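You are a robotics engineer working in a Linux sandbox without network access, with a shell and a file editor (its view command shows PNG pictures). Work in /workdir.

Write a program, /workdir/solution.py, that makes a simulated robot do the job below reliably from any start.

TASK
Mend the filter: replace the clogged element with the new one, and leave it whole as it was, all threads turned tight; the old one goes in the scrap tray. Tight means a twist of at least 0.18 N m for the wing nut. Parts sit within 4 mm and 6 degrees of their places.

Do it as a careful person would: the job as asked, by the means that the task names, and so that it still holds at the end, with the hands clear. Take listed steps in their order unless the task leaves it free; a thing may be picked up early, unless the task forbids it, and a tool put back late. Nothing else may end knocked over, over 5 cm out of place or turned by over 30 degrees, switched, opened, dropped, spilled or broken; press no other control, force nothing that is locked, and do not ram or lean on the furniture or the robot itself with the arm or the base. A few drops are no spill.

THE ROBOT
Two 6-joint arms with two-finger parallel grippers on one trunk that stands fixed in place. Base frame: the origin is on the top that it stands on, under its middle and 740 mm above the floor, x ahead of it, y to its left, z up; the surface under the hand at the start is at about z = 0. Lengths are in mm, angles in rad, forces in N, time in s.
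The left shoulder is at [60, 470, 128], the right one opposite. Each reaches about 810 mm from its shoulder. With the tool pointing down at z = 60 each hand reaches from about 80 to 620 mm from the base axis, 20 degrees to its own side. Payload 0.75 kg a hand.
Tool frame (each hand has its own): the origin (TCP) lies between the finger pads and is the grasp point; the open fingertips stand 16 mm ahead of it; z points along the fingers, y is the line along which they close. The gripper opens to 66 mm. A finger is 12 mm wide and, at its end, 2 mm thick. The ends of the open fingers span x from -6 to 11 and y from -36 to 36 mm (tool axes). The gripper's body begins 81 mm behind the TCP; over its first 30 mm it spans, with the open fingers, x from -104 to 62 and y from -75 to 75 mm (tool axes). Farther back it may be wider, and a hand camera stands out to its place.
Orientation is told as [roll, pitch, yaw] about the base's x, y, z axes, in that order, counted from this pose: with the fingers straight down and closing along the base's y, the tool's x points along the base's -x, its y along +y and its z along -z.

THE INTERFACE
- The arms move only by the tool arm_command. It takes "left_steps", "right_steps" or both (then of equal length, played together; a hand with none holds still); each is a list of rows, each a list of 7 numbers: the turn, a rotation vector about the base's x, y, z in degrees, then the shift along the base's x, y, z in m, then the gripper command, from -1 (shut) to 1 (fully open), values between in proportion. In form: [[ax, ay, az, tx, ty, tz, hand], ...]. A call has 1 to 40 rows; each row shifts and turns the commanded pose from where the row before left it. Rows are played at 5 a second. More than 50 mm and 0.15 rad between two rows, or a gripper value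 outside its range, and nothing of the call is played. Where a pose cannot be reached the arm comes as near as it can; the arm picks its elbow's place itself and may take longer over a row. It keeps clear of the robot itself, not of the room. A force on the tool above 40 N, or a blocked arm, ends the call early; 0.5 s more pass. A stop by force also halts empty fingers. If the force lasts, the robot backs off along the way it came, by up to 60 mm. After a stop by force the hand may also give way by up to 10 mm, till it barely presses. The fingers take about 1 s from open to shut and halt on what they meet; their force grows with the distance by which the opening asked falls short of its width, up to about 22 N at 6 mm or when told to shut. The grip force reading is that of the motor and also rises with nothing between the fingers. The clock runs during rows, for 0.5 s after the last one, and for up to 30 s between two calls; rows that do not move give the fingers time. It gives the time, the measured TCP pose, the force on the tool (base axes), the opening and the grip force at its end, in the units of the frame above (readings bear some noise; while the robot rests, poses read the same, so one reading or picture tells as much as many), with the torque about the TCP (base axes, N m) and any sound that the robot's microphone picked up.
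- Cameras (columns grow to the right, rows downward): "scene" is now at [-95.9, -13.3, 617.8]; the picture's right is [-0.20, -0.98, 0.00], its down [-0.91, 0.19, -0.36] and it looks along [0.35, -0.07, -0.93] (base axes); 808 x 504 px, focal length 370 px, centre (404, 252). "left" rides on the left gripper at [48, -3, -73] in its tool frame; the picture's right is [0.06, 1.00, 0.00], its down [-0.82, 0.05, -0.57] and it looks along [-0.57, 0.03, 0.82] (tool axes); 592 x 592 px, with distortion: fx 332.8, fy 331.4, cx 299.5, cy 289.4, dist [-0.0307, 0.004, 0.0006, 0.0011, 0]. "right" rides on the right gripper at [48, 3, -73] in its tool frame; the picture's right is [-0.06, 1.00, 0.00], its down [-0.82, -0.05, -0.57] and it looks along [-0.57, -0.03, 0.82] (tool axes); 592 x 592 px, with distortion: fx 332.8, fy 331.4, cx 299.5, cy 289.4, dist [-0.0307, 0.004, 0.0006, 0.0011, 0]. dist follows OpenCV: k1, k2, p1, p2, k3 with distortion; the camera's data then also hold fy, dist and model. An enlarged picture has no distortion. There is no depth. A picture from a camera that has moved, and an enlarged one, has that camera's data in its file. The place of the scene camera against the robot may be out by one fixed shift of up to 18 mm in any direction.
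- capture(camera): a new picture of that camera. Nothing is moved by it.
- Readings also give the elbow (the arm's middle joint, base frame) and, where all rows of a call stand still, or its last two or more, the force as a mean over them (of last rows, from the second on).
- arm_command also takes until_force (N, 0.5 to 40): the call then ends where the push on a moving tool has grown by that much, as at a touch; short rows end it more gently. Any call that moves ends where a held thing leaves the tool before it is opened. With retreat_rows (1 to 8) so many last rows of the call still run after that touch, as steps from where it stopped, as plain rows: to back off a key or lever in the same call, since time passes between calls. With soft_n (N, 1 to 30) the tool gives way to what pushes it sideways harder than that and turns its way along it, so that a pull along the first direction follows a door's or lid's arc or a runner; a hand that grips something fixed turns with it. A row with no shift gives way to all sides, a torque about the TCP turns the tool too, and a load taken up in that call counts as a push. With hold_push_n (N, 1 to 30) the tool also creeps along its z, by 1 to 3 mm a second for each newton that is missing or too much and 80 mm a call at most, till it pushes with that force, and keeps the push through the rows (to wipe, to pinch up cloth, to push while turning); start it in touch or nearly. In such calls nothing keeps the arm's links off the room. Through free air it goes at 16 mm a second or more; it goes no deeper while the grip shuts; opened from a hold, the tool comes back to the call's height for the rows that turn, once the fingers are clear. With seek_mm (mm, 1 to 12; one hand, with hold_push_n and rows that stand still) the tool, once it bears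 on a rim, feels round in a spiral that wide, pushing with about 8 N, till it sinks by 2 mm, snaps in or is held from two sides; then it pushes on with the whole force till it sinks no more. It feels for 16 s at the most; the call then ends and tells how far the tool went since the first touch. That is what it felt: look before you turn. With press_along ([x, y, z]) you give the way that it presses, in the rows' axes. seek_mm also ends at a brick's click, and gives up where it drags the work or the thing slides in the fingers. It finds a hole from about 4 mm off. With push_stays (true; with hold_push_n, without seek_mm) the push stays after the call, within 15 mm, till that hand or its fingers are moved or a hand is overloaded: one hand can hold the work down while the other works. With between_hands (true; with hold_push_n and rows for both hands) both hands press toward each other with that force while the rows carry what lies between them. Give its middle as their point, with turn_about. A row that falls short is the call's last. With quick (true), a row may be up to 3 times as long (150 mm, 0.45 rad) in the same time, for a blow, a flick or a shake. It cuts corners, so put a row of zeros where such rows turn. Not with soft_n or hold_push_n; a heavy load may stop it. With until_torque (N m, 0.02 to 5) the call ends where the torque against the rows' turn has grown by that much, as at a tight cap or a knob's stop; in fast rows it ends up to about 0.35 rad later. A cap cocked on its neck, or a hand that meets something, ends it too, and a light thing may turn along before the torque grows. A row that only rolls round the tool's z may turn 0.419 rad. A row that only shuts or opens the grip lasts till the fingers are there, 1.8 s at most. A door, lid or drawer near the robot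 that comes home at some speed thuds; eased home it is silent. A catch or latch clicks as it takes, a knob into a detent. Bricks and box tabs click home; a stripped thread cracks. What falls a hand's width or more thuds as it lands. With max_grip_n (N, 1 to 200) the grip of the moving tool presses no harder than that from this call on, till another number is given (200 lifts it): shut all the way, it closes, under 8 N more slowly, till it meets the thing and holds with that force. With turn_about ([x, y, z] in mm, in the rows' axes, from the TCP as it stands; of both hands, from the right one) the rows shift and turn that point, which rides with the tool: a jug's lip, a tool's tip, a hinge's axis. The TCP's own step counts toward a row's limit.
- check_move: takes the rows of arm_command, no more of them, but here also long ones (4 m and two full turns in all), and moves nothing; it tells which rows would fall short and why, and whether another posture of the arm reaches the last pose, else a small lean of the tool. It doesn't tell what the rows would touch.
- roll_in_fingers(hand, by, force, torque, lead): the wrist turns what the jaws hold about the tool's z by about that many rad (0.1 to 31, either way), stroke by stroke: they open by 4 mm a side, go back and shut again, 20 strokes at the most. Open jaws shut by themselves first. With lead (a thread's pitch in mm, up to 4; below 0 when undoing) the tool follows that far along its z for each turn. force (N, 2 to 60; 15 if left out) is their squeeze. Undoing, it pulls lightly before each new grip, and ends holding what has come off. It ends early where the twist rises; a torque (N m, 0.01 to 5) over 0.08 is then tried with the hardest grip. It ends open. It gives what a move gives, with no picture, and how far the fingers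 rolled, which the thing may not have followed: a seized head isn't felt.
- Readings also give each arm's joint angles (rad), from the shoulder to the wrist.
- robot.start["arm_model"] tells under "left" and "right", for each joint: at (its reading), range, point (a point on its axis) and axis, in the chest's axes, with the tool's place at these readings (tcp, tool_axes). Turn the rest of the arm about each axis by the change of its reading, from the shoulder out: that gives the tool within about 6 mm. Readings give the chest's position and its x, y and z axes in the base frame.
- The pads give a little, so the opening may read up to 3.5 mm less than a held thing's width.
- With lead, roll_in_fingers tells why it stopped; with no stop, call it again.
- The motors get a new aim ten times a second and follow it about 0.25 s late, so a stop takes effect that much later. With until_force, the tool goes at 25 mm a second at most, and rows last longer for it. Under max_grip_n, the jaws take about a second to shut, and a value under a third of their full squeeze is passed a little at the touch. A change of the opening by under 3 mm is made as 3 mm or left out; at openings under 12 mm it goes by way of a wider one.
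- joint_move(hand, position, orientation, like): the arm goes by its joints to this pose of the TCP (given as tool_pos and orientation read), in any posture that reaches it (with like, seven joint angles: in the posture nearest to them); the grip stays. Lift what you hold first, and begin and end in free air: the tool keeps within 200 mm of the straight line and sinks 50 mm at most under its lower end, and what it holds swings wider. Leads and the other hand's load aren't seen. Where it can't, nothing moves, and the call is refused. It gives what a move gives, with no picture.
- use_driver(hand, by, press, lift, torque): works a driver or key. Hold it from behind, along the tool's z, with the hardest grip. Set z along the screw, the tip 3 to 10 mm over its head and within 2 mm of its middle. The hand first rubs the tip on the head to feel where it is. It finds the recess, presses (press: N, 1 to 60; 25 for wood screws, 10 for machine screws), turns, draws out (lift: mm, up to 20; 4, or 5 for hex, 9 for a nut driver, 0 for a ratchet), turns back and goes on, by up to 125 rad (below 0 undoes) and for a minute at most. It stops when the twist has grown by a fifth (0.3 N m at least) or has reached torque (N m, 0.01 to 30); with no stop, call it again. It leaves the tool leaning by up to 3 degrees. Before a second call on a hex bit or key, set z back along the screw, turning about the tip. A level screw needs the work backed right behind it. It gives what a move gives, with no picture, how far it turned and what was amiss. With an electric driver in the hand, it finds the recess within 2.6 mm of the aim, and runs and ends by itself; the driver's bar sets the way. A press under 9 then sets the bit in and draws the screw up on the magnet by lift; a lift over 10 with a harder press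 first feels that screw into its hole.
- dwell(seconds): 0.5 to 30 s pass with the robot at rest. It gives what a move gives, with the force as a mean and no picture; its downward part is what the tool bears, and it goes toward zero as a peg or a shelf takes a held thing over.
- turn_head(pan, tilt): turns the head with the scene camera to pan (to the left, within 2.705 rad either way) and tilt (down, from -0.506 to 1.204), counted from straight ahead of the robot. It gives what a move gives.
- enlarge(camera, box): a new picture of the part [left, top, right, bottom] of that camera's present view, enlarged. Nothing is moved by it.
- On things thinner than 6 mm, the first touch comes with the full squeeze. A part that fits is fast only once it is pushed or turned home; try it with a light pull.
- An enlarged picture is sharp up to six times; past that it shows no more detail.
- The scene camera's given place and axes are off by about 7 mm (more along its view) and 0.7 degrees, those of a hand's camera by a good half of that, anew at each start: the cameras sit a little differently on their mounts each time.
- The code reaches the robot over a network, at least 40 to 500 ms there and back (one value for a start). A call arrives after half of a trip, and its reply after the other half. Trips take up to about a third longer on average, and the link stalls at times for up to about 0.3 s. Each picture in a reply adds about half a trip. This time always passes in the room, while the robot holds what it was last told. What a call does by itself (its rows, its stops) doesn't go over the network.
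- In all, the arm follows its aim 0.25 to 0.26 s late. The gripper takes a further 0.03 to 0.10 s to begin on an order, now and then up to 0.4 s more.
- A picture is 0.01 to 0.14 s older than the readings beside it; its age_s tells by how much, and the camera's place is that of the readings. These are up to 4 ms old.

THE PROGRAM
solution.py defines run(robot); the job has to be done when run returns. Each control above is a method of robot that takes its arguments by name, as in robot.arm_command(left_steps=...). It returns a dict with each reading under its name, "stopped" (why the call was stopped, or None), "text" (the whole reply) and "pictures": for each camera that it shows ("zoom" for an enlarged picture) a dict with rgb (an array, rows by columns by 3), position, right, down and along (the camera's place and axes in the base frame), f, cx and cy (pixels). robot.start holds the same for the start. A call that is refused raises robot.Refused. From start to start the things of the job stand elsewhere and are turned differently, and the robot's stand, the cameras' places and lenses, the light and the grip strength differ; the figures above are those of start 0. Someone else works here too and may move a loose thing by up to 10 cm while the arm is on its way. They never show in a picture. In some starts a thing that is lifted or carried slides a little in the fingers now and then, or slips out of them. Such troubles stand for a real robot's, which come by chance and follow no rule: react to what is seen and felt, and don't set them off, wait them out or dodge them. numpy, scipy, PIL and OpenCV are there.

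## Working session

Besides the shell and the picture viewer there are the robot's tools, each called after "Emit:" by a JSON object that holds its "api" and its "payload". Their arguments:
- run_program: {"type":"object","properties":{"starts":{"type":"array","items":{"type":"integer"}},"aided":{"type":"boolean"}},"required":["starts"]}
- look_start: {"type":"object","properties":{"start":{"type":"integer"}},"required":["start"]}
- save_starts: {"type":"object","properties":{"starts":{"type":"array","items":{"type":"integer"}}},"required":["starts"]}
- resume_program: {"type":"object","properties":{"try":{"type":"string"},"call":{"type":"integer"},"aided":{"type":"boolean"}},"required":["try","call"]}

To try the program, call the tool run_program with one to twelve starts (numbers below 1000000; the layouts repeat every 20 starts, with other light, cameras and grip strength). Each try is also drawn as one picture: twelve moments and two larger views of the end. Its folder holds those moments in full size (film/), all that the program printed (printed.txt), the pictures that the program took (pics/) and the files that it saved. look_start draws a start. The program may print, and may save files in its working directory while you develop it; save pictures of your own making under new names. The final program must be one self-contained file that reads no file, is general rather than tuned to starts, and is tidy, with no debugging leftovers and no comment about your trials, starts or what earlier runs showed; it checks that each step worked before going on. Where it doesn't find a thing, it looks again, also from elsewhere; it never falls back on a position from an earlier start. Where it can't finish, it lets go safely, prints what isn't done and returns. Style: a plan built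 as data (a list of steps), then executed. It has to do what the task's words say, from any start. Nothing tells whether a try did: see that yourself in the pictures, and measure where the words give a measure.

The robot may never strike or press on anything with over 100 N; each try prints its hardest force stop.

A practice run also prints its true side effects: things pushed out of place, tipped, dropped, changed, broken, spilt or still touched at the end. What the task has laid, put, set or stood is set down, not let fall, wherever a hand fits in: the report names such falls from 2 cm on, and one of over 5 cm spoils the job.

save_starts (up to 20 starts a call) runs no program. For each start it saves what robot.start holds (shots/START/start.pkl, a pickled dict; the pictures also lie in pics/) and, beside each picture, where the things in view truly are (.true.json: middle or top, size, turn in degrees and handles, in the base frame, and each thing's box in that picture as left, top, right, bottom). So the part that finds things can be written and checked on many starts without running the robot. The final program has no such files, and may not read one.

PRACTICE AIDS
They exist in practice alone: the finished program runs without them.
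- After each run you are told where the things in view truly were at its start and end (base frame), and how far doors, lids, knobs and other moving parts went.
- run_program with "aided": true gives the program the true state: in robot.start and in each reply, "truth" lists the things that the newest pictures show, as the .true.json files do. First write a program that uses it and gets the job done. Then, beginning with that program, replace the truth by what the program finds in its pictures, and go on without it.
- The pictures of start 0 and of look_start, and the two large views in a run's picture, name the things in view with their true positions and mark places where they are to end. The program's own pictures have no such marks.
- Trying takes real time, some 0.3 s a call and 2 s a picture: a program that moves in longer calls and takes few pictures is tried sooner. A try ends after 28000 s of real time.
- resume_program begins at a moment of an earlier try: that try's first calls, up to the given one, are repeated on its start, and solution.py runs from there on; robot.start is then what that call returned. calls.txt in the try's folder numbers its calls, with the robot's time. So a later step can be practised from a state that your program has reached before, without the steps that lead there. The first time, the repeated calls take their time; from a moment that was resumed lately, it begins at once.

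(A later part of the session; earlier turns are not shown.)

```bash
cd /workdir && ls && wc -l src/*.py && cat mk.sh && ls runs | tail -30
```

```text
dev
mk.sh
pics
runs
shots
solution.py
src
start0
tools
   84 src/10_geom.py
  107 src/20_shapes.py
  316 src/30_vision.py
  213 src/40_arm.py
  175 src/50_hand.py
  410 src/60_bench.py
  447 src/70_job.py
   43 src/90_main.py
 1795 total
#!/bin/sh
# mk.sh            -> final program;  mk.sh dev [extra.py] -> with the logging wrapper
cd /workdir
if [ "$1" = dev ]; then cat src/*.py dev/wrap.py $2 > solution.py; else cat src/*.py > solution.py; fi
python3 -c "import ast;ast.parse(open('solution.py').read())" && wc -l solution.py
019_start2
019_start3
019_start4
019_start7
019_start9
020_start3
021_start0
021_start10
021_start13
021_start14
021_start16
021_start19
021_start2
021_start3
021_start4
021_start6
021_start7
021_start8
022_start10
022_start13
022_start14
022_start16
022_start19
022_start2
022_start24
022_start25
022_start3
022_start31
022_start6
022_start7
```

```bash
cd /workdir && cat src/10_geom.py src/20_shapes.py
```

```text
import copy
from collections import namedtuple
from contextlib import suppress
from dataclasses import dataclass, field, replace
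from functools import cached_property, lru_cache, partial

import cv2
import numpy as np
from scipy.ndimage import gaussian_filter1d, maximum_filter1d
from scipy.spatial import ConvexHull
from scipy.spatial.transform import Rotation

UP = np.array([0.0, 0.0, 1.0])
LEVEL = np.array([1.0, 1.0, 0.0])
FINGERS_DOWN = np.diag([-1.0, 1.0, -1.0])


# ---------------------------------------------------------------- geometry

def rot(vector):
    return Rotation.from_rotvec(vector).as_matrix()


def rotvec(matrix):
    return Rotation.from_matrix(matrix).as_rotvec()


def unit(vector):
    return np.asarray(vector, float) / np.linalg.norm(vector)


def apart(a, b):
    """The distance between places as seen from above."""
    return np.linalg.norm(np.subtract(a, b)[..., :2], axis=-1)


def wrap(angle, period=2 * np.pi):
    return (angle + period / 2) % period - period / 2


def swing(a, b):
    """The smallest turn that lays direction a on direction b."""
    axis = np.cross(a, b)
    size = np.linalg.norm(axis)
    return rot(axis / size * np.arctan2(size, np.dot(a, b))) if size > 1e-9 else np.eye(3)


class Pose:
    """A rigid frame: axes R (as columns) and origin p."""

    def __init__(self, R=np.eye(3), p=(0, 0, 0)):
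        self.R, self.p = np.array(R, float), np.array(p, float)

    def __matmul__(self, other):
        return Pose(self.R @ other.R, self.R @ other.p + self.p)

    def __call__(self, points):
        return np.asarray(points, float) @ self.R.T + self.p

    @property
    def inv(self):
        return Pose(self.R.T, -self.R.T @ self.p)

    @property
    def z(self):
        return self.R[:, 2]

    @property
    def tilt(self):
        return np.degrees(np.arccos(np.clip(self.R[2, 2], -1, 1)))

    @property
    def yaw(self):
        return np.arctan2(-self.R[0, 1], self.R[1, 1])

    def shifted(self, shift):
        return Pose(self.R, self.p + shift)

    def turned(self, turn, about):
        return Pose(turn @ self.R, turn @ (self.p - about) + about)


def standing(place, yaw=0.0):
    return Pose(rot(UP * yaw), place)


# ---------------------------------------------------------------- shapes (mm; each stands on its own origin)

@dataclass(eq=False)
class Solid:
    """The convex hull of some points, in one colour.

    weight tells how far its outline is trusted; a round face with facing 1 or -1 shows only from above or below.
    """
    points: np.ndarray
    colour: str = ""
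    weight: float = 1.0
    facing: int = 0

    @cached_property
    def planes(self):
        return np.unique(ConvexHull(self.points, qhull_options="QJ").equations.round(3), axis=0)

    def distance(self, points):
        """How far points are outside of it, at the least."""
        return (points @ self.planes[:, :3].T + self.planes[:, 3]).max(axis=-1)


def room_among(solids, points):
    return np.min([solid.distance(points) for solid in solids], axis=0)


def lathe(*profile, sides=48, at=(0, 0)):
    angles = np.arange(sides) * 2 * np.pi / sides
    return np.array([[at[0] + r * np.cos(a), at[1] + r * np.sin(a), z] for r, z in profile for a in angles])


def block(xs, ys, zs):
    return np.array([[x, y, z] for x in xs for y in ys for z in zs], float)


def base_shape():
    solids = [Solid(block((-54.4, 54.4), (-74, 74), (0, PLATE_TOP)), "dark")]
    solids += [Solid(lathe((5.3, 10.5), sides=6, at=(x, y)), "light", 2) for x in (-43.4, 43.4) for y in (-63, 63)]
    for side in (-1, 1):
        port = Pose([[1, 0, 0], [0, 0, side], [0, -side, 0]], (0, 0, 53.7))
        solids += [Solid(port(lathe((4.8, 63), (4.8, 81.8), sides=24)), "yellow", 2),
                   Solid(port(lathe((8.5, 56), (8.5, 63), sides=6)), "yellow", 0),
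                   Solid(block((-13.2, 13.2), (38 * side, 54.3 * side), (6, 65.9)), "light", 0.3)]
    return solids + [Solid(lathe((40.5, 30), (40.5, 75)), "light", 0), Solid(lathe((38, 77)), "dark"),
                     Solid(lathe((BOWL_RADIUS, 77), (BOWL_RADIUS, BOWL_RIM)), "light")]


def stud_shape(foot):
    return [Solid(lathe((5, foot), (4.5, STUD_TOP), sides=16), "stud", 0)] if foot < STUD_TOP else []


def bores(radius, height, colour="bore"):
    return [Solid(lathe((radius, z), sides=24), colour, facing=facing) for z, facing in ((0, -1), (height, 1))]


def nut_shape():
    wing = ((6, 2), (6, 12), (13.5, 23.5), (20, 23.5), (21.8, 20.4), (19.1, 8.5))
    wings = [Solid(np.array([[x, side * y, z] for x in (-2, 2) for y, z in wing]), "brass") for side in (-1, 1)]
    return wings + [Solid(lathe((9, 0), (9, 12.2)), "brass")] + bores(4.1, 12.2)


def cover_shape():
    return [Solid(lathe((39, 0), (39, 45.8), (17, 52)), "paint"), Solid(lathe((16.5, 52), (16.5, 67)), "paint"),
            Solid(lathe((5.6, 68), sides=24), "black", 2, facing=1), Solid(lathe((33.5, 0)), "bore", 0.5, facing=-1)]


def spring_shape(coil_weight=0):
    lower, upper = lathe((14, 0), (14, 1.2)), lathe((14, 14.8), (14, 16))
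    return [Solid(lower, "steel"), Solid(upper, "steel"), Solid(lathe((12.2, 1.5), (12.2, 14.5)), "coil", coil_weight),
            Solid(lower, "steel", facing=-1), Solid(upper, "steel", facing=1)] + bores(6.2, 16)


def element_shape(wall, cap, bore):
    return [Solid(lathe((27.5, 0), (27.5, 66)), wall), Solid(lathe((27.5, 0), (27.5, 1)), cap, facing=-1),
            Solid(lathe((27.5, 65), (27.5, 66)), cap, facing=1)] + bores(6.8, 66, bore)


def finger_shape(opening):
    """The two fingers, in the tool's frame."""
    return [Solid(np.vstack([block((-2.5, 7.5), side * (opening / 2 + np.array([0, 2])), [16]),
                             block((-25.5, 15), side * (opening / 2 + np.array([8.4, 23])), [-25])]), "black")
            for side in (-1, 1)]


def placed(solids, pose, weight=1.0):
    return [replace(solid, points=pose(solid.points), weight=solid.weight * weight) for solid in solids]


def all_points(solids):
    return np.vstack([solid.points for solid in solids])


STUD_TOP, BOWL_RIM, BOWL_RADIUS, PLATE_TOP, TRAY_FLOOR = 158.0, 82.5, 32.5, 6.6, 4.0
BASE = base_shape()
TRAY = [Solid(np.vstack([block((-66, 66), (-71, 71), [0]), block((-70, 70), (-75, 75), [30])]), "red")]
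TRAY_WALLS = [block(xs, ys, (0, 30)) for side in (-1, 1)
              for xs, ys in (((63 * side, 70 * side), (-75, 75)), ((-70, 70), (68 * side, 75 * side)))]
FILTER_ENVELOPES = [BASE[0].points, block((-14, 14), (-82, 82), (0, 66)), lathe((41, 0), (41, 77), sides=12),
                    lathe((15, 0), (15, STUD_TOP), sides=8)]
LEAFLET = [Solid(np.vstack([block((-96, -94), (-210, 210), [0]), block((54, 56), (-210, 210), [259])]), "paper")]
LEAFLET_FRAME = np.vstack([LEAFLET[0].points, block([96], (-210, 210), [0])])
BEHIND_LEAFLET = Solid(np.vstack([LEAFLET[0].points, block([700], (-210, 210), (0, 259))]))
MAST = np.vstack([lathe((30, 0), sides=8), lathe((30, 570), sides=8, at=(-120, 0))])
MAST_FOOT = [Solid(lathe((62, 0), (62, 15), sides=16), "light")]
ARM_FOOT = lathe((80, 0), (60, 190), sides=12)
```

```bash
cd /workdir && cat src/30_vision.py
```

```text
# ---------------------------------------------------------------- pictures

TABLE_GREEN = np.array([80.0, 117.0, 91.0])
PLAIN_COLOURS = ("cream", "steel", "brown")
FAIR_SHARE, GOOD_SHARE, SURE_SHARE = 0.45, 0.55, 0.72


def ramp(value, low, high):
    return np.clip((value - low) / (high - low), 0, 1)


def shade(rgb, colour):
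    """How much white-balanced pixels look like a colour, from 0 to 1."""
    r, g, b = np.moveaxis(rgb + 5.0, -1, 0)
    top = np.maximum(np.maximum(r, g), b)
    greyness = np.minimum(np.minimum(r, g), b) / top
    if colour == "green":
        return ramp(g / r, 1.12, 1.32) * ramp(g / b, 1.0, 1.14) * ramp(g, 18, 34)
    if colour == "blue":
        return ramp(b / r, 1.2, 1.55) * ramp(b / g, 0.95, 1.15) * ramp(b, 20, 40)
    if colour in ("yellow", "cream"):
        return ramp(g / b, 1.4, 1.8) * ramp(r / g, 0.85, 1.0) * ramp(r / g, 2.1, 1.7) * ramp(r, 25, 50)
    if colour == "brass":
        return ramp(g / b, 1.2, 1.55) * ramp(r / g, 0.76, 0.9) * ramp(r / g, 2.1, 1.7) * ramp(r, 8, 16)
    if colour == "bore":
        return ramp(top, 110, 55)
    if colour == "brown":
        return ramp(r / g, 1.02, 1.12) * ramp(r / g, 1.8, 1.5) * ramp(g / b, 2.1, 1.7) * ramp(r, 14, 26) * ramp(r, 150, 110)
    if colour == "grime":
        return ramp(r / g, 1.0, 1.12) * ramp(r / g, 2.7, 2.2) * ramp(g / b, 3.0, 2.3) * ramp(top, 160, 120)
    if colour == "red":
        return ramp(r / g, 1.7, 2.3) * ramp(g / b, 1.7, 1.3) * ramp(r, 30, 60)
    if colour == "light":
        return ramp(greyness, 0.7, 0.84) * ramp(top, 65, 115)
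    if colour == "paper":
        return ramp(greyness, 0.68, 0.8) * ramp(top, 128, 162)
    if colour == "steel":
        return ramp(greyness, 0.72, 0.85) * ramp(top, 45, 75)
    if colour == "coil":
        return ramp(greyness, 0.72, 0.85)
    if colour == "dark":
        return ramp(top, 120, 85) * (1 - shade(rgb, "green")) * (1 - shade(rgb, "blue")) * (1 - shade(rgb, "yellow"))
    if colour == "black":
        return ramp(top, 55, 32)
    if colour == "paint":
        return np.maximum(ramp(b / r, 1.1, 1.45) * ramp(b / g, 0.95, 1.12) * ramp(b, 14, 28), 0.3 * shade(rgb, "light"))
    raise ValueError(colour)


def white_balance(rgb, last_gains):
    """Gains that give the table its usual green; the last ones if too little of it shows."""
    pixels = cv2.blur(rgb, (5, 5))[::4, ::4].reshape(-1, 3).astype(float)
    r, g, b = pixels.T
    table = pixels[(g > 1.18 * r) & (g > 1.03 * b) & (g > 45)]
    if len(table) < 0.04 * len(pixels):
        return np.array(last_gains)
    lit = table[table[:, 1] >= np.percentile(table[:, 1], 30)]
    return TABLE_GREEN / np.median(lit, axis=0)


class View:
    """A picture with its camera."""

    def __init__(self, picture, gains=(1.0, 1.0, 1.0)):
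        rgb = np.asarray(picture["rgb"])
        self.f = picture["f"]
        self.centre = np.array([picture["cx"], picture["cy"]]) - 0.5
        if picture.get("dist") is not None:
            lens = np.array([[self.f, 0, self.centre[0]], [0, picture["fy"], self.centre[1]], [0, 0, 1]])
            ideal = lens.copy()
            ideal[1, 1] = self.f
            rgb = cv2.undistort(rgb, lens, np.array(picture["dist"], float), None, ideal)
        self.gains = white_balance(rgb, gains)
        self.rgb = (cv2.GaussianBlur(rgb.astype(np.float32), (0, 0), 0.7) * self.gains).astype(np.float32)
        self.size = np.array(rgb.shape[1::-1])
        axes = np.array([picture["right"], picture["down"], picture["along"]]).T
        self.camera = Pose(Rotation.from_matrix(axes).as_matrix(), picture["position"])

    def taken_from(self, camera):
        view = copy.copy(self)
        view.camera = camera
        return view

    def project(self, points):
        local = self.camera.inv(points)
        return self.centre + self.f * local[..., :2] / np.maximum(local[..., 2:], 5.0)

    def rays(self, pixels):
        flat = (np.asarray(pixels, float) - self.centre) / self.f
        return np.concatenate([flat, np.ones_like(flat[..., :1])], axis=-1) @ self.camera.R.T

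    def at_height(self, pixels, z):
        rays = self.rays(pixels)
        return self.camera.p + rays * (z - self.camera.p[2]) / rays[..., 2:]

    def shows(self, pixels, margin=0):
        return np.all((pixels >= margin) & (pixels <= self.size - 1 - margin), axis=-1)

    def sample(self, pixels):
        pixels = pixels.astype(np.float32)
        return cv2.remap(self.rgb, pixels[..., 0], pixels[..., 1], cv2.INTER_LINEAR, borderMode=cv2.BORDER_REPLICATE)


# ---------------------------------------------------------------- fitting shapes to pictures

def paint(view, bodies):
    """Draws bodies, given as (solids, pose), far to near. Returns the picture of solid numbers and the outlines."""
    drawn = []
    for number, (solids, pose) in enumerate(bodies):
        for solid in solids:
            world = pose(solid.points)
            a, b, c = world[:3]
            if view.camera.inv(world)[:, 2].min() < 8 or solid.facing * np.cross(b - a, c - b) @ (view.camera.p - a) < 0:
                continue
            pixels = view.project(world)
            hull = cv2.convexHull(pixels.astype(np.float32), returnPoints=False)[:, 0]
            drawn.append((number, solid, hull, pixels[hull]))
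    labels = np.full(view.size[::-1], -1, np.int32)
    for label, (_, _, _, outline) in enumerate(drawn):
        cv2.fillConvexPoly(labels, np.round(np.clip(outline, -8000, 8000) * 8).astype(np.int32), label, shift=3)
    return labels, drawn


def outline_points(view, bodies, own, spacing=3.0):
    """Points on the visible colour borders of body number own: places on it, outward normals, colours."""
    labels, drawn = paint(view, bodies)
    colours = np.array([solid.colour for _, solid, _, _ in drawn] + [""])
    found = []
    for label, (number, solid, hull, outline) in enumerate(drawn):
        if number != own or not solid.weight:
            continue
        sides = np.roll(outline, -1, axis=0) - outline
        lengths = np.linalg.norm(sides, axis=1) + 1e-9
        ends = np.cumsum(lengths)
        marks = np.arange(spacing / 2, ends[-1], max(spacing, ends[-1] / 250))
        side = np.searchsorted(ends, marks)
        share = (1 - (ends[side] - marks) / lengths[side])[:, None]
        places = solid.points[hull[side]] * (1 - share) + solid.points[np.roll(hull, -1)[side]] * share
        normals = sides[side, ::-1] * [1, -1] / lengths[side, None]
        pixels = view.project(bodies[own][1](places))
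        keep = view.shows(pixels, 6)
        places, normals, pixels = places[keep], normals[keep], pixels[keep]
        inner, outer = (labels[tuple(np.round(pixels + k * normals).astype(int).T[::-1])] for k in (-1.5, 3.5))
        keep = (inner == label) & (outer < label) & (colours[outer] != solid.colour)
        if keep.any():
            found.append((solid, places[keep], normals[keep]))
    return found


def find_borders(view, pixels, normals, colour, reach):
    """Along each normal, the offset in pixels at which the colour ends, and how clearly it does."""
    steps = np.arange(-reach - 4, reach + 5)
    profile = view.sample(pixels[:, None] + steps[:, None] * normals[:, None])
    member = shade(profile, colour)
    middle = np.arange(4, len(steps) - 4)
    drop = sum(member[:, middle - k] - member[:, middle + k] for k in (1, 2, 3)) / 3
    change = np.linalg.norm(profile[:, middle - 1] - profile[:, middle + 1], axis=2)
    if reach <= 6 and colour in PLAIN_COLOURS:
        contrast = change / (np.linalg.norm(profile[:, middle - 1], axis=2) + 30)
        drop = np.maximum(drop, 0.6 * member[:, middle - 2] * ramp(contrast, 0.03, 0.2))
    change /= change.max(axis=1, keepdims=True) + 1e-6
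    best = np.argmax(drop * (0.7 + 0.3 * change) - 0.25 * (steps[middle] / reach) ** 2, axis=1)
    rows = np.arange(len(pixels))
    window = profile[rows[:, None], best[:, None] + np.arange(1, 8)]
    contrast = window[:, 0] - window[:, -1]
    inside = np.einsum("nkc,nc->nk", window - window[:, -1:], contrast) / (np.sum(contrast ** 2, 1)[:, None] + 1e-6)
    return steps[middle][best] + np.clip(inside.sum(axis=1) - 3.5, -2, 2), drop[rows, best]


def fit(view, bodies, own, slack, pivot=(0, 0, 0), reaches=(18, 13, 9, 6, 4, 3, 3)):
    """Moves body number own onto its borders in the picture.

    slack: how far it may be off, as (shift x, y, z in mm, turn x, y, z in degrees) about the pivot on it.
    Returns its pose and the share of its outline that the picture bears out.
    """
    bodies = list(bodies)
    solids, first = bodies[own]
    pose, share = first, 0.0
    stiffness = 1 / (np.array(slack, float) * np.repeat([1, np.pi / 180], 3)) ** 2
    for reach in reaches:
        bodies[own] = (solids, pose)
        groups = outline_points(view, bodies, own)
        if sum(len(places) for _, places, _ in groups) < 12:
            return pose, 0.0
        columns = []
        for solid, places, normals in groups:
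            pixels = view.project(pose(places))
            offset, clear = find_borders(view, pixels, normals, solid.colour, reach)
            columns.append((places, normals, pixels + offset[:, None] * normals,
                            ramp(clear, 0.2, 0.5), np.full(len(places), solid.weight)))
        places, normals, targets, clear, weight = map(np.concatenate, zip(*columns))
        for _ in range(4):
            world, centre = pose(places), pose(pivot)
            local = view.camera.inv(world)
            miss = np.sum((targets - view.project(world)) * normals, axis=1)
            pull = np.column_stack([normals, -np.sum(normals * local[:, :2], axis=1) / local[:, 2]])
            pull = (pull * view.f / local[:, 2:]) @ view.camera.R.T
            jacobian = np.hstack([pull, np.cross(world - centre, pull)])
            trust = 0.3 * weight * clear / (1 + (miss / (reach / 4)) ** 2) / max(1.0, reach / 4) ** 2
            moved = np.r_[centre - first(pivot), rotvec(pose.R @ first.R.T)]
            step = np.linalg.solve((jacobian.T * trust) @ jacobian + np.diag(stiffness),
                                   (jacobian.T * trust) @ miss - stiffness * moved)
            pose = pose.turned(rot(step[3:]), centre).shifted(step[:3])
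        share = np.sum(weight * clear * (np.abs(miss) < 1.5)) / np.sum(weight)
    return pose, share


def sweep(view, bodies, own, radius):
    """Slides a body's outline over the picture. Returns the best shift in pixels and its score from 0 to 1."""
    groups = outline_points(view, bodies, own, spacing=6.0)
    if not groups:
        return np.zeros(2), 0.0
    scale, span = 2, int(radius / 2) + 1
    small = cv2.GaussianBlur(cv2.resize(view.rgb, None, fx=1 / scale, fy=1 / scale, interpolation=cv2.INTER_AREA), (0, 0), 0.6)
    border, maps = span + 3, {}
    score, total = np.zeros((2 * span + 1, 2 * span + 1), np.float32), 0.0
    for solid, places, normals in groups:
        if solid.colour not in maps:
            maps[solid.colour] = np.pad(cv2.GaussianBlur(shade(small, solid.colour), (0, 0), 1.0), border)
        pixels = view.project(bodies[own][1](places)) / scale
        for sign in (1, -1):
            for u, v in np.round(pixels - sign * 2 * normals).astype(int) + border:
                score += sign * solid.weight * maps[solid.colour][v - span:v + span + 1, u - span:u + span + 1]
        total += solid.weight * len(places)
    v, u = np.unravel_index(np.argmax(score), score.shape)
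    return scale * np.array([u - span, v - span], float), score[v, u] / total


def best_of(finds, enough=np.inf):
    """Of (pose, share) pairs, the first with share enough, else the best."""
    best = (None, 0.0)
    for found in finds:
        if found[1] >= best[1]:
            best = found
        if best[1] > enough:
            break
    return best


def locate(view, bodies, own, starts, doubt, slack, pivot):
    """Looks for body number own within doubt mm of each start pose. Returns the best pose and its share."""
    bodies, found = list(bodies), []
    solids = bodies[own][0]
    for start in starts:
        bodies[own] = (solids, start)
        radius = doubt * view.f / max(view.camera.inv(start(pivot))[2], 40)
        shift, score = sweep(view, bodies, own, min(radius, 200))
        centre = view.project(start(pivot))
        turned = start.turned(swing(view.rays(centre), view.rays(centre + shift)), view.camera.p)
        found.append((score, Pose(start.R, turned(pivot) - start.R @ pivot)))
    fits = []
    for _, pose in sorted(found, key=lambda entry: -entry[0])[:3]:
        bodies[own] = (solids, pose)
        fits.append(fit(view, bodies, own, slack, pivot))
    return best_of(fits)


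def coils_shown(view, pose):
    """How clearly the side of a spring at a pose is striped by its coils, from 0 to 1."""
    x, y, _ = pose.inv(view.camera.p)
    angles, heights = np.meshgrid(np.arctan2(y, x) + np.linspace(-0.4, 0.4, 9), np.linspace(2, 14, 48))
    side = np.dstack([12 * np.cos(angles), 12 * np.sin(angles), heights])
    light = np.log(view.sample(view.project(pose(side))).sum(axis=2).mean(axis=1) + 30)
    return ramp(np.median(np.abs(light - gaussian_filter1d(light, 5))), 0.1, 0.22)


def covered(view, bodies, margin):
    """Where the picture shows one of the bodies, or is within a margin of pixels of it."""
    return cv2.dilate((paint(view, bodies)[0] >= 0).astype(np.uint8), np.ones((2 * margin + 1,) * 2)) > 0


def patches(view, colour, left_out):
    """The middle and the area of each patch of a colour."""
    mask = ((shade(view.rgb, colour) > 0.5) & ~left_out).astype(np.uint8)
    mask = cv2.morphologyEx(mask, cv2.MORPH_CLOSE, np.ones((3, 3)))
    outlines = cv2.findContours(mask, cv2.RETR_EXTERNAL, cv2.CHAIN_APPROX_SIMPLE)[0]
    moments = [cv2.moments(cv2.convexHull(outline)) for outline in outlines]
    return [(np.array([m["m10"], m["m01"]]) / m["m00"], m["m00"]) for m in moments if m["m00"] > 20]


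def picture_area(view, points):
    return cv2.contourArea(cv2.convexHull(view.project(points).astype(np.float32)))


def open_share(view, bodies, own):
    """How much of body number own the picture shows."""
    labels, drawn = paint(view, bodies)
    solids, pose = bodies[own]
    shown = np.isin(labels, [label for label, entry in enumerate(drawn) if entry[0] == own])
    return shown.sum() / picture_area(view, pose(all_points(solids)))


def likely_places(view, shape, colour, known):
    """Places on the table where a patch of the colour that is no known body has about the size of the shape."""
    points, found = all_points(shape), []
    green = cv2.erode((shade(view.rgb, "green") > 0.5).astype(np.uint8), np.ones((7, 7)))
    if not green.any():
        return []
    table, middle = cv2.convexHull(cv2.findNonZero(green)), (points.min(axis=0) + points.max(axis=0)) / 2
    for pixel, area in patches(view, colour, covered(view, known, 3)):
        place = view.at_height(pixel, middle[2]) - middle
        if view.rays(pixel)[2] < -0.2 and cv2.pointPolygonTest(table, view.project(place).tolist(), False) > 0:
            ratio = area / picture_area(view, points + place)
            if 0.15 < ratio < 2.2:
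                found.append((abs(np.log(ratio / 0.85)), place))
    return [place for _, place in sorted(found, key=lambda entry: entry[0])]


def box_around(view, points, margin, least):
    """A box of the picture's own proportions that holds the points and a margin in pixels."""
    pixels = np.clip(view.project(points), 0, view.size)
    low, high = pixels.min(axis=0) - margin, pixels.max(axis=0) + margin
    size = view.size * np.clip(((high - low) / view.size).max(), least, 0.98)
    corner = np.clip((low + high - size) / 2, 0, view.size - size)
    return [int(x) for x in np.r_[corner, corner + size]]
```

```bash
cd /workdir && cat src/40_arm.py src/50_hand.py
```

```text
# ---------------------------------------------------------------- arms

JOINTS = [0, 1, 3, 4, 5, 6]
DEAD_BAND = np.array([5.3, 13.0, 8.0, 1.0, 1.0, 6.0]) / 1000
SAG = np.array([0.0, -17.0, -10.0, 0.0, -1.0, 0.0]) / 1000
FULL_OPENING = 66.0
ROLL_LIMIT = 2.95
LEAST_BEND = 0.42


class Trouble(Exception):
    """Something did not work, and may be tried again."""


class Link:
    """The robot, with the newest of all its readings."""

    def __init__(self, robot):
        self.robot, self.state = robot, dict(robot.start)

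    def call(self, control, **arguments):
        try:
            reply = getattr(self.robot, control)(**arguments)
        except self.robot.Refused as refusal:
            raise Trouble(f"{control} was refused: {refusal}") from refusal
        self.state.update(reply)
        return reply

    def picture(self, camera, box=None):
        if box is None:
            return self.call("capture", camera=camera)["pictures"][camera]
        return self.call("enlarge", camera=camera, box=box)["pictures"]["zoom"]


class Arm:
    """One arm. Its joints sag and trail their command by a dead band, which every move makes up for."""

    def __init__(self, link, side):
        self.link, self.side = link, side
        model, chest = link.state["arm_model"][side], np.array(link.state["chest position"])
        self.zero = np.array(model["at"])[JOINTS]
        self.limits = np.array(model["range"])[JOINTS]
        self.limits[2, 0] = 0.15
        self.pivots = np.array(model["point"])[JOINTS] + chest
        self.axes = np.array([unit(axis) for axis in np.array(model["axis"])[JOINTS]])
        self.tool_zero = Pose(rot(rotvec(np.array(model["tool_axes"]).T)), np.array(model["tcp"]) + chest)
        self.shoulder = self.pivots[1]
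        self.inwards = -np.sign(self.shoulder[1])
        self.roll_sign = np.sign(self.axes[5] @ -self.tool_zero.z)
        self.sag = SAG.copy()
        self.command, self.command_known = self.joints + self.sag, False
        self.grip = 1.0

    def reading(self, name):
        return np.array(self.link.state[f"{self.side}_{name}"], float)

    @property
    def read_pose(self):
        turn = Rotation.from_euler("xyz", self.reading("orientation")).as_matrix()
        return Pose(turn @ FINGERS_DOWN, self.reading("tool_pos"))

    @property
    def opening(self):
        return float(self.reading("opening"))

    @property
    def twist(self):
        """The torque against a clockwise turn, with the wrist's own friction in it."""
        return float(self.reading("moment")[2])

    @property
    def joints(self):
        return self.inverse(self.read_pose, self.reading("joint angles")[JOINTS])[0]

    def bearing(self, place):
        return np.arctan2(place[1] - self.shoulder[1], place[0] - self.shoulder[0])

    def reach_to(self, place):
        return apart(place, self.shoulder)

    def forward(self, joints):
        """The tool's pose and its Jacobian."""
        chain, axes, pivots = Pose(), [], []
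        for axis, pivot, turn in zip(self.axes, self.pivots, rot(self.axes * (joints - self.zero)[:, None])):
            axes.append(chain.R @ axis)
            pivots.append(chain(pivot))
            chain = chain @ Pose(turn, pivot - turn @ pivot)
        tool = chain @ self.tool_zero
        return tool, np.vstack([np.cross(axes, tool.p - np.array(pivots)).T, np.array(axes).T])

    def inverse(self, pose, joints):
        """Joint angles near the given ones for a pose, and whether they reach it; the place goes before the turn."""
        joints, scale = np.array(joints, float), np.repeat([1.0, 60.0], 3)
        low, high = self.limits.T
        for _ in range(25):
            tool, jacobian = self.forward(joints)
            miss = np.r_[pose.p - tool.p, rotvec(pose.R @ tool.R.T)] * scale
            if np.abs(miss).max() < 0.01:
                return joints, True
            jacobian = jacobian * scale[:, None]
            for _ in range(2):
                step = np.linalg.solve(jacobian.T @ jacobian + 4 * np.eye(6), jacobian.T @ miss)
                jacobian = jacobian * ~((joints <= low) & (step < 0) | (joints >= high) & (step > 0))
            joints = np.clip(joints + step / max(1, np.abs(step).max() / 0.4), low, high)
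        return joints, False

    def joints_for(self, pose, joints):
        """Joint angles near the given ones that bring the TCP to a pose's place, turned as nearly as can be."""
        joints = self.inverse(pose, joints)[0]
        if np.linalg.norm(self.forward(joints)[0].p - pose.p) > 8:
            raise Trouble("the arm does not reach so far")
        return joints

    def posture(self, pose):
        """Joint angles with the elbow up for a pose, and whether they reach it with elbow and wrist bent."""
        seed = np.array([self.bearing(pose.p) * np.sign(self.axes[0][2]), 0.2, 1.2, 0.0, 1.7, 0.0])
        tool = self.forward(seed)[0]
        twist = Pose(tool.R.T @ swing(pose.z, tool.z) @ pose.R).yaw
        seed[5] = np.clip(-twist * self.roll_sign, -ROLL_LIMIT, ROLL_LIMIT)
        joints, reached = self.inverse(pose, seed)
        room = np.minimum(joints - self.limits[:, 0], self.limits[:, 1] - joints).min()
        return joints, reached and room > 0.06 and min(joints[2], joints[4]) > LEAST_BEND

    def send(self, commands, still=1, **options):
        """Plays one row for each joint command, and tells whether the call was stopped."""
        commands = [self.command] + list(commands)
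        commands += commands[-1:] * still
        aims = [self.forward(command)[0] for command in commands]
        rows = [[float(x) for x in (*np.degrees(rotvec(b.R @ a.R.T)), *((b.p - a.p) / 1000), self.grip)]
                for a, b in zip(aims, aims[1:])]
        for first in range(0, len(rows), 40):
            reply = self.link.call("arm_command", **{self.side + "_steps": rows[first:first + 40]}, **options)
            self.command = commands[:first + 41][-1]
            if reply["stopped"] or "out of reach" in reply["text"] or "hold_push_n" in options:
                self.command, self.command_known = self.joints + self.sag / 2, False
                if "on the row's line" in (reply["stopped"] or ""):
                    here = self.forward(self.command)[0].p
                    self.command = commands[np.argmin([np.linalg.norm(aim.p - here) for aim in aims])]
                return True
        return False

    def follow(self, path, free=True, **options):
        """Takes the joints along a path; in free air it learns how far they sag."""
        last, command, commands = self.joints, self.command, []
        way, run = np.zeros(6), np.zeros(6)
        for joints in path:
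            step = np.where(np.abs(joints - last) > 0.0008, joints - last, 0.0)
            run = np.where(step * way < 0, 0.0, run) + np.abs(step)
            way = np.where(step != 0, np.sign(step), way)
            command = np.where(step != 0, joints + self.sag + DEAD_BAND * way, command)
            last = last + step
            commands.append(command)
        stopped = self.send(self.in_short_rows(commands), **options)
        if free and not stopped:
            shortfall = np.clip(last - self.joints, -0.01, 0.01)
            self.sag = np.clip(self.sag + 0.5 * shortfall * (run > 0.002), SAG - 0.025, SAG + 0.025)
        return stopped

    def in_short_rows(self, commands):
        rows, last = [], self.command
        for command in commands:
            a, b = self.forward(last)[0], self.forward(command)[0]
            count = int(max(np.linalg.norm(b.p - a.p) / 45, np.linalg.norm(rotvec(b.R @ a.R.T)) / 0.14)) + 1
            rows += [last + (command - last) * (k + 1) / count for k in range(count)]
            last = command
        return rows

    def through(self, postures, step=30.0, **options):
        """Moves the TCP along straight lines from posture to posture."""
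        path, start = [], self.joints
        for end in postures:
            a, b = self.forward(start)[0], self.forward(end)[0]
            turn = max(np.linalg.norm(rotvec(b.R @ a.R.T)), abs(end[5] - start[5]) / 2)
            count = int(np.ceil(max(np.linalg.norm(b.p - a.p) / step, turn / 0.12, 1)))
            for share in np.arange(1, count + 1) / count:
                blend = start + share * (end - start)
                path.append(self.joints_for(Pose(self.forward(blend)[0].R, a.p + share * (b.p - a.p)), blend))
            start = end
        return self.follow(path, **options)

    def jump(self, joints):
        """Goes by the joints to a posture in free air, after which the command is known exactly."""
        aim = self.forward(joints + self.sag)[0]
        angles = Rotation.from_matrix(aim.R @ FINGERS_DOWN).as_euler("xyz")
        reply = self.link.call("joint_move", hand=self.side, position=aim.p.tolist(), orientation=angles.tolist(),
                               like=np.insert(joints, 2, 0.0).tolist())
        self.command_known = not reply["stopped"]
        self.command = (joints if self.command_known else self.joints) + self.sag

    def make_command_known(self):
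        if not self.command_known:
            self.jump(self.joints)

    def relax(self):
        """Leaves each joint where it is, with its command in the middle of its dead band."""
        self.send([self.joints + self.sag], still=0)

    def roll(self, by, rate=0.4, **options):
        """Turns the last joint alone; by > 0 is counter-clockwise seen from above."""
        by, start, goal = by * self.roll_sign, self.command, self.command.copy()
        goal[5] = np.clip(self.joints[5] + by + DEAD_BAND[5] * np.sign(by), -ROLL_LIMIT - 0.05, ROLL_LIMIT + 0.05)
        count = int(abs(goal[5] - start[5]) / rate) + 1
        return self.send([start + (goal - start) * (k + 1) / count for k in range(count)], **options)

    def turn_on(self, by):
        """Takes the last joint's command a little farther, whatever holds the joint back."""
        return self.send([self.command + np.eye(6)[5] * by * self.roll_sign], still=3)

    def set_opening(self, opening, **options):
        self.grip = 2 * min(opening, FULL_OPENING) / FULL_OPENING - 1
        self.send([], still=2, **options)


@lru_cache
def hand_points(opening):
    """Points on the gripper, what is mounted on it and the wrist, in the tool's frame."""
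    fingers = [block(np.linspace(*xs, 3), (-opening / 2 - y, opening / 2 + y), [z]) for xs, y, z in (
        ((-6, 11), 3, 16), ((-16, 13), 13, -5), ((-26, 15), 23, -25), ((-35, 25), 33, -55))]
    rail = block((-35, 0, 30), np.linspace(-75, 75, 10), (-81, -111))
    bracket = [block([x], (-23, 0, 23), [z]) for x, z in ((-52, -90), (-70, -81), (-88, -93), (-106, -105), (-100, -135))]
    camera = block((44, 62), (-12, 12), (-66, -90))
    return np.vstack(fingers + bracket + [rail, camera, lathe((40, -150), (55, -200), (55, -240), sides=10)])


FINGERTIPS = hand_points(FULL_OPENING)[:6]
TIP_ROOM = 3.0
HEIGHT_DOUBT = 5.0
MOST_PIXELS_A_MM = 5.0


def tool_pose(place, yaw, lean=0.0):
    """Fingers down with the camera looking towards yaw; a lean swings the fingertips that way too."""
    return Pose(rot(UP * yaw) @ rot([0, -np.radians(lean), 0]) @ FINGERS_DOWN, place)


class Hand(Arm):
    """An arm with its camera, and what the pictures have told about the errors of its readings."""

    def __init__(self, link, side):
        super().__init__(link, side)
        self.wide = View(link.state["pictures"][side])
        self.lens, self.lens_share = self.read_pose.inv @ self.wide.camera, 0.0
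        self.gains = self.wide.gains
        self.skew, self.offset, self.trim = np.eye(3), np.zeros(3), 0.0
        self.held, self.gripped, self.in_hand, self.lean = None, None, None, 0
        self.knows_filter = self.resting = False

    # -------- where it is

    def skew_at(self, place):
        heading = rot(UP * self.bearing(place))
        return heading @ self.skew @ heading.T

    @property
    def pose(self):
        read = self.read_pose
        return Pose(self.skew_at(read.p) @ read.R, read.p + self.offset)

    def as_read(self, pose):
        return Pose(self.skew_at(pose.p - self.offset).T @ pose.R, pose.p - self.offset)

    def correct(self, move):
        """Takes note that the tool truly is at move @ pose."""
        true, read = move @ self.pose, self.read_pose
        heading = rot(UP * self.bearing(read.p))
        self.skew, self.offset, self.trim = heading.T @ true.R @ read.R.T @ heading, true.p - read.p, 0.0

    def trim_height(self, by):
        """Takes note that the tool is higher than thought, as far as that can be. Returns what is left over."""
        taken = np.clip(self.trim + by, -HEIGHT_DOUBT, HEIGHT_DOUBT) - self.trim
        self.offset, self.trim = self.offset + UP * taken, self.trim + taken
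        return by - taken

    # -------- what it holds

    @property
    def load(self):
        """The pose of the held part."""
        return self.pose @ self.in_hand

    def outline(self, pose, loaded=True, opening=FULL_OPENING):
        """Points on the hand, on the forearm and on what is held, with the tool at a pose."""
        wrist = pose([0, 0, -200])
        forearm = wrist - UP * 45 + np.outer((50, 100), unit((self.shoulder - wrist) * LEVEL))
        load = [pose(self.in_hand(self.held.envelope))] if self.held and loaded else []
        return np.vstack([pose(hand_points(opening)), forearm] + load)

    def hold(self, part, gripped_at, lean):
        """Takes note of a part, which fingers shut across its axis set square, and of the lean to put it down with."""
        grip = gripped_at.inv @ part.pose
        if abs(grip.z[1]) < 0.5:
            grip = Pose(swing(grip.z, grip.z * [1, 0, 1]) @ grip.R, grip.p * [1, part.capsized, 1])
        self.gripped = self.in_hand = grip
        self.held, self.lean = part, lean
        part.place, part.retakes, part.misses = "hand", 0, []

    def see_load(self, view):
        """Sees how far the held part has slid between the pads, and whether it has clearly tipped."""
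        view, middle = view.taken_from(self.lens), self.held.middle
        bodies = [(self.held.shape, self.in_hand), (finger_shape(self.opening), Pose())]
        slid, share = locate(view, bodies, 0, [self.in_hand], 8, [3, 1, 3, 0.5, 0.5, 3], middle)
        if share < 0.85:
            starts = [self.gripped.turned(rot([0, tip, 0]), np.zeros(3)) for tip in (0, -0.2, 0.2)]
            tipped, tipped_share = locate(view, bodies, 0, starts, 8, [3, 1, 3, 1, 3, 3], middle)
            if tipped_share > share + 0.12:
                slid, share = tipped, tipped_share
        if share > GOOD_SHARE:
            self.in_hand = slid

    def holding_at(self, place):
        """The pose of the tool that has the held part upright with its foot at a place."""
        load = self.load
        return self.pose.turned(swing(load.z, UP), load.p).shifted(place - load.p)

    def laying(self, place, yaw):
        """The pose of the tool that has the held part on a place, or as near as the fingertips allow."""
        pose = tool_pose(np.zeros(3), yaw, self.lean)
        pose = pose.shifted(place - self.held.underside(pose @ self.in_hand))
        return pose.shifted(UP * max(0.0, place[2] + TIP_ROOM - pose(FINGERTIPS)[:, 2].min()))

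    # -------- short moves

    def go(self, goal, **options):
        """Moves straight to a pose nearby."""
        return self.through([self.joints_for(self.as_read(goal), self.joints)], **options)

    def settle(self, goal, across=0.8, along=2.0, tries=4, **options):
        """Moves to a pose nearby until it is there within so many mm across and along the vertical."""
        sag = self.sag
        for attempt in range(tries):
            miss = self.pose.p - goal.p
            turn = np.linalg.norm(rotvec(self.pose.R @ goal.R.T))
            if np.hypot(*miss[:2]) < across and abs(miss[2]) < along and turn < 0.025:
                break
            if self.go(goal, **options) or attempt > 0 and np.linalg.norm(self.pose.p - goal.p) > 10:
                self.sag = sag
                raise Trouble("the hand met something on its way")

    def touch_down(self, goal):
        """Goes down to a pose, but not beyond a touch; tells whether it touched something."""
        for _ in range(6):
            before = self.pose.p[2]
            if not self.go(goal, step=2.5, free=False, until_force=6):
                return self.pose.p[2] > goal.p[2] + 4
            if before - self.pose.p[2] < 0.8:
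                return True
        return True

    def ease_to(self, goal, stride=6.0):
        """Goes up or down to a pose in short strides while the soft arm follows; tells whether it did to the end."""
        rise = goal.p[2] - self.pose.p[2]
        for left in np.linspace(rise, 0, int(abs(rise) / stride) + 2)[1:]:
            aim, before = goal.shifted(-UP * left), self.pose.p[2]
            stopped = self.go(aim, step=stride / 2, free=False)
            lag, gain = (aim.p[2] - self.pose.p[2]) * np.sign(rise), (self.pose.p[2] - before) * np.sign(rise)
            if stopped or lag > max(stride - 1, 2 * gain):
                return False
        return True

    # -------- its camera

    def view(self, box=None):
        view = View(self.link.picture(self.side, box), self.gains)
        view.camera, self.gains = self.pose @ self.lens, view.gains
        return view

    def look(self, points, margin, most_pixels_a_mm=MOST_PIXELS_A_MM):
        """An enlarged picture of some points and so many mm around them."""
        wide = self.wide.taken_from(self.pose @ self.lens)
        scale = wide.f / max(wide.camera.inv(points)[:, 2].mean(), 60)
        return self.view(box_around(wide, points, margin * scale + 12, max(0.42, scale / most_pixels_a_mm)))

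    @property
    def bodies(self):
        """What rides in front of the camera: the held part, then the fingers."""
        load = [(self.held.shape, self.load)] if self.held else []
        return load + [(finger_shape(self.opening), self.pose)]

    def find_lens(self):
        """Finds where the camera sits from how it sees the open fingers, until it has had a clear view of them."""
        if self.lens_share > 0.8:
            return
        view = self.look(self.pose(block((-20, 12), (-42, 42), (16, -5))), 6, np.inf)
        fingers, share = locate(view, self.bodies, 0, [self.pose], 12, [5, 5, 5, 0.4, 0.4, 0.4], np.array([0, 0, 16.0]))
        if share > max(self.lens_share, 0.4):
            self.lens, self.lens_share = fingers.inv @ view.camera, share
```

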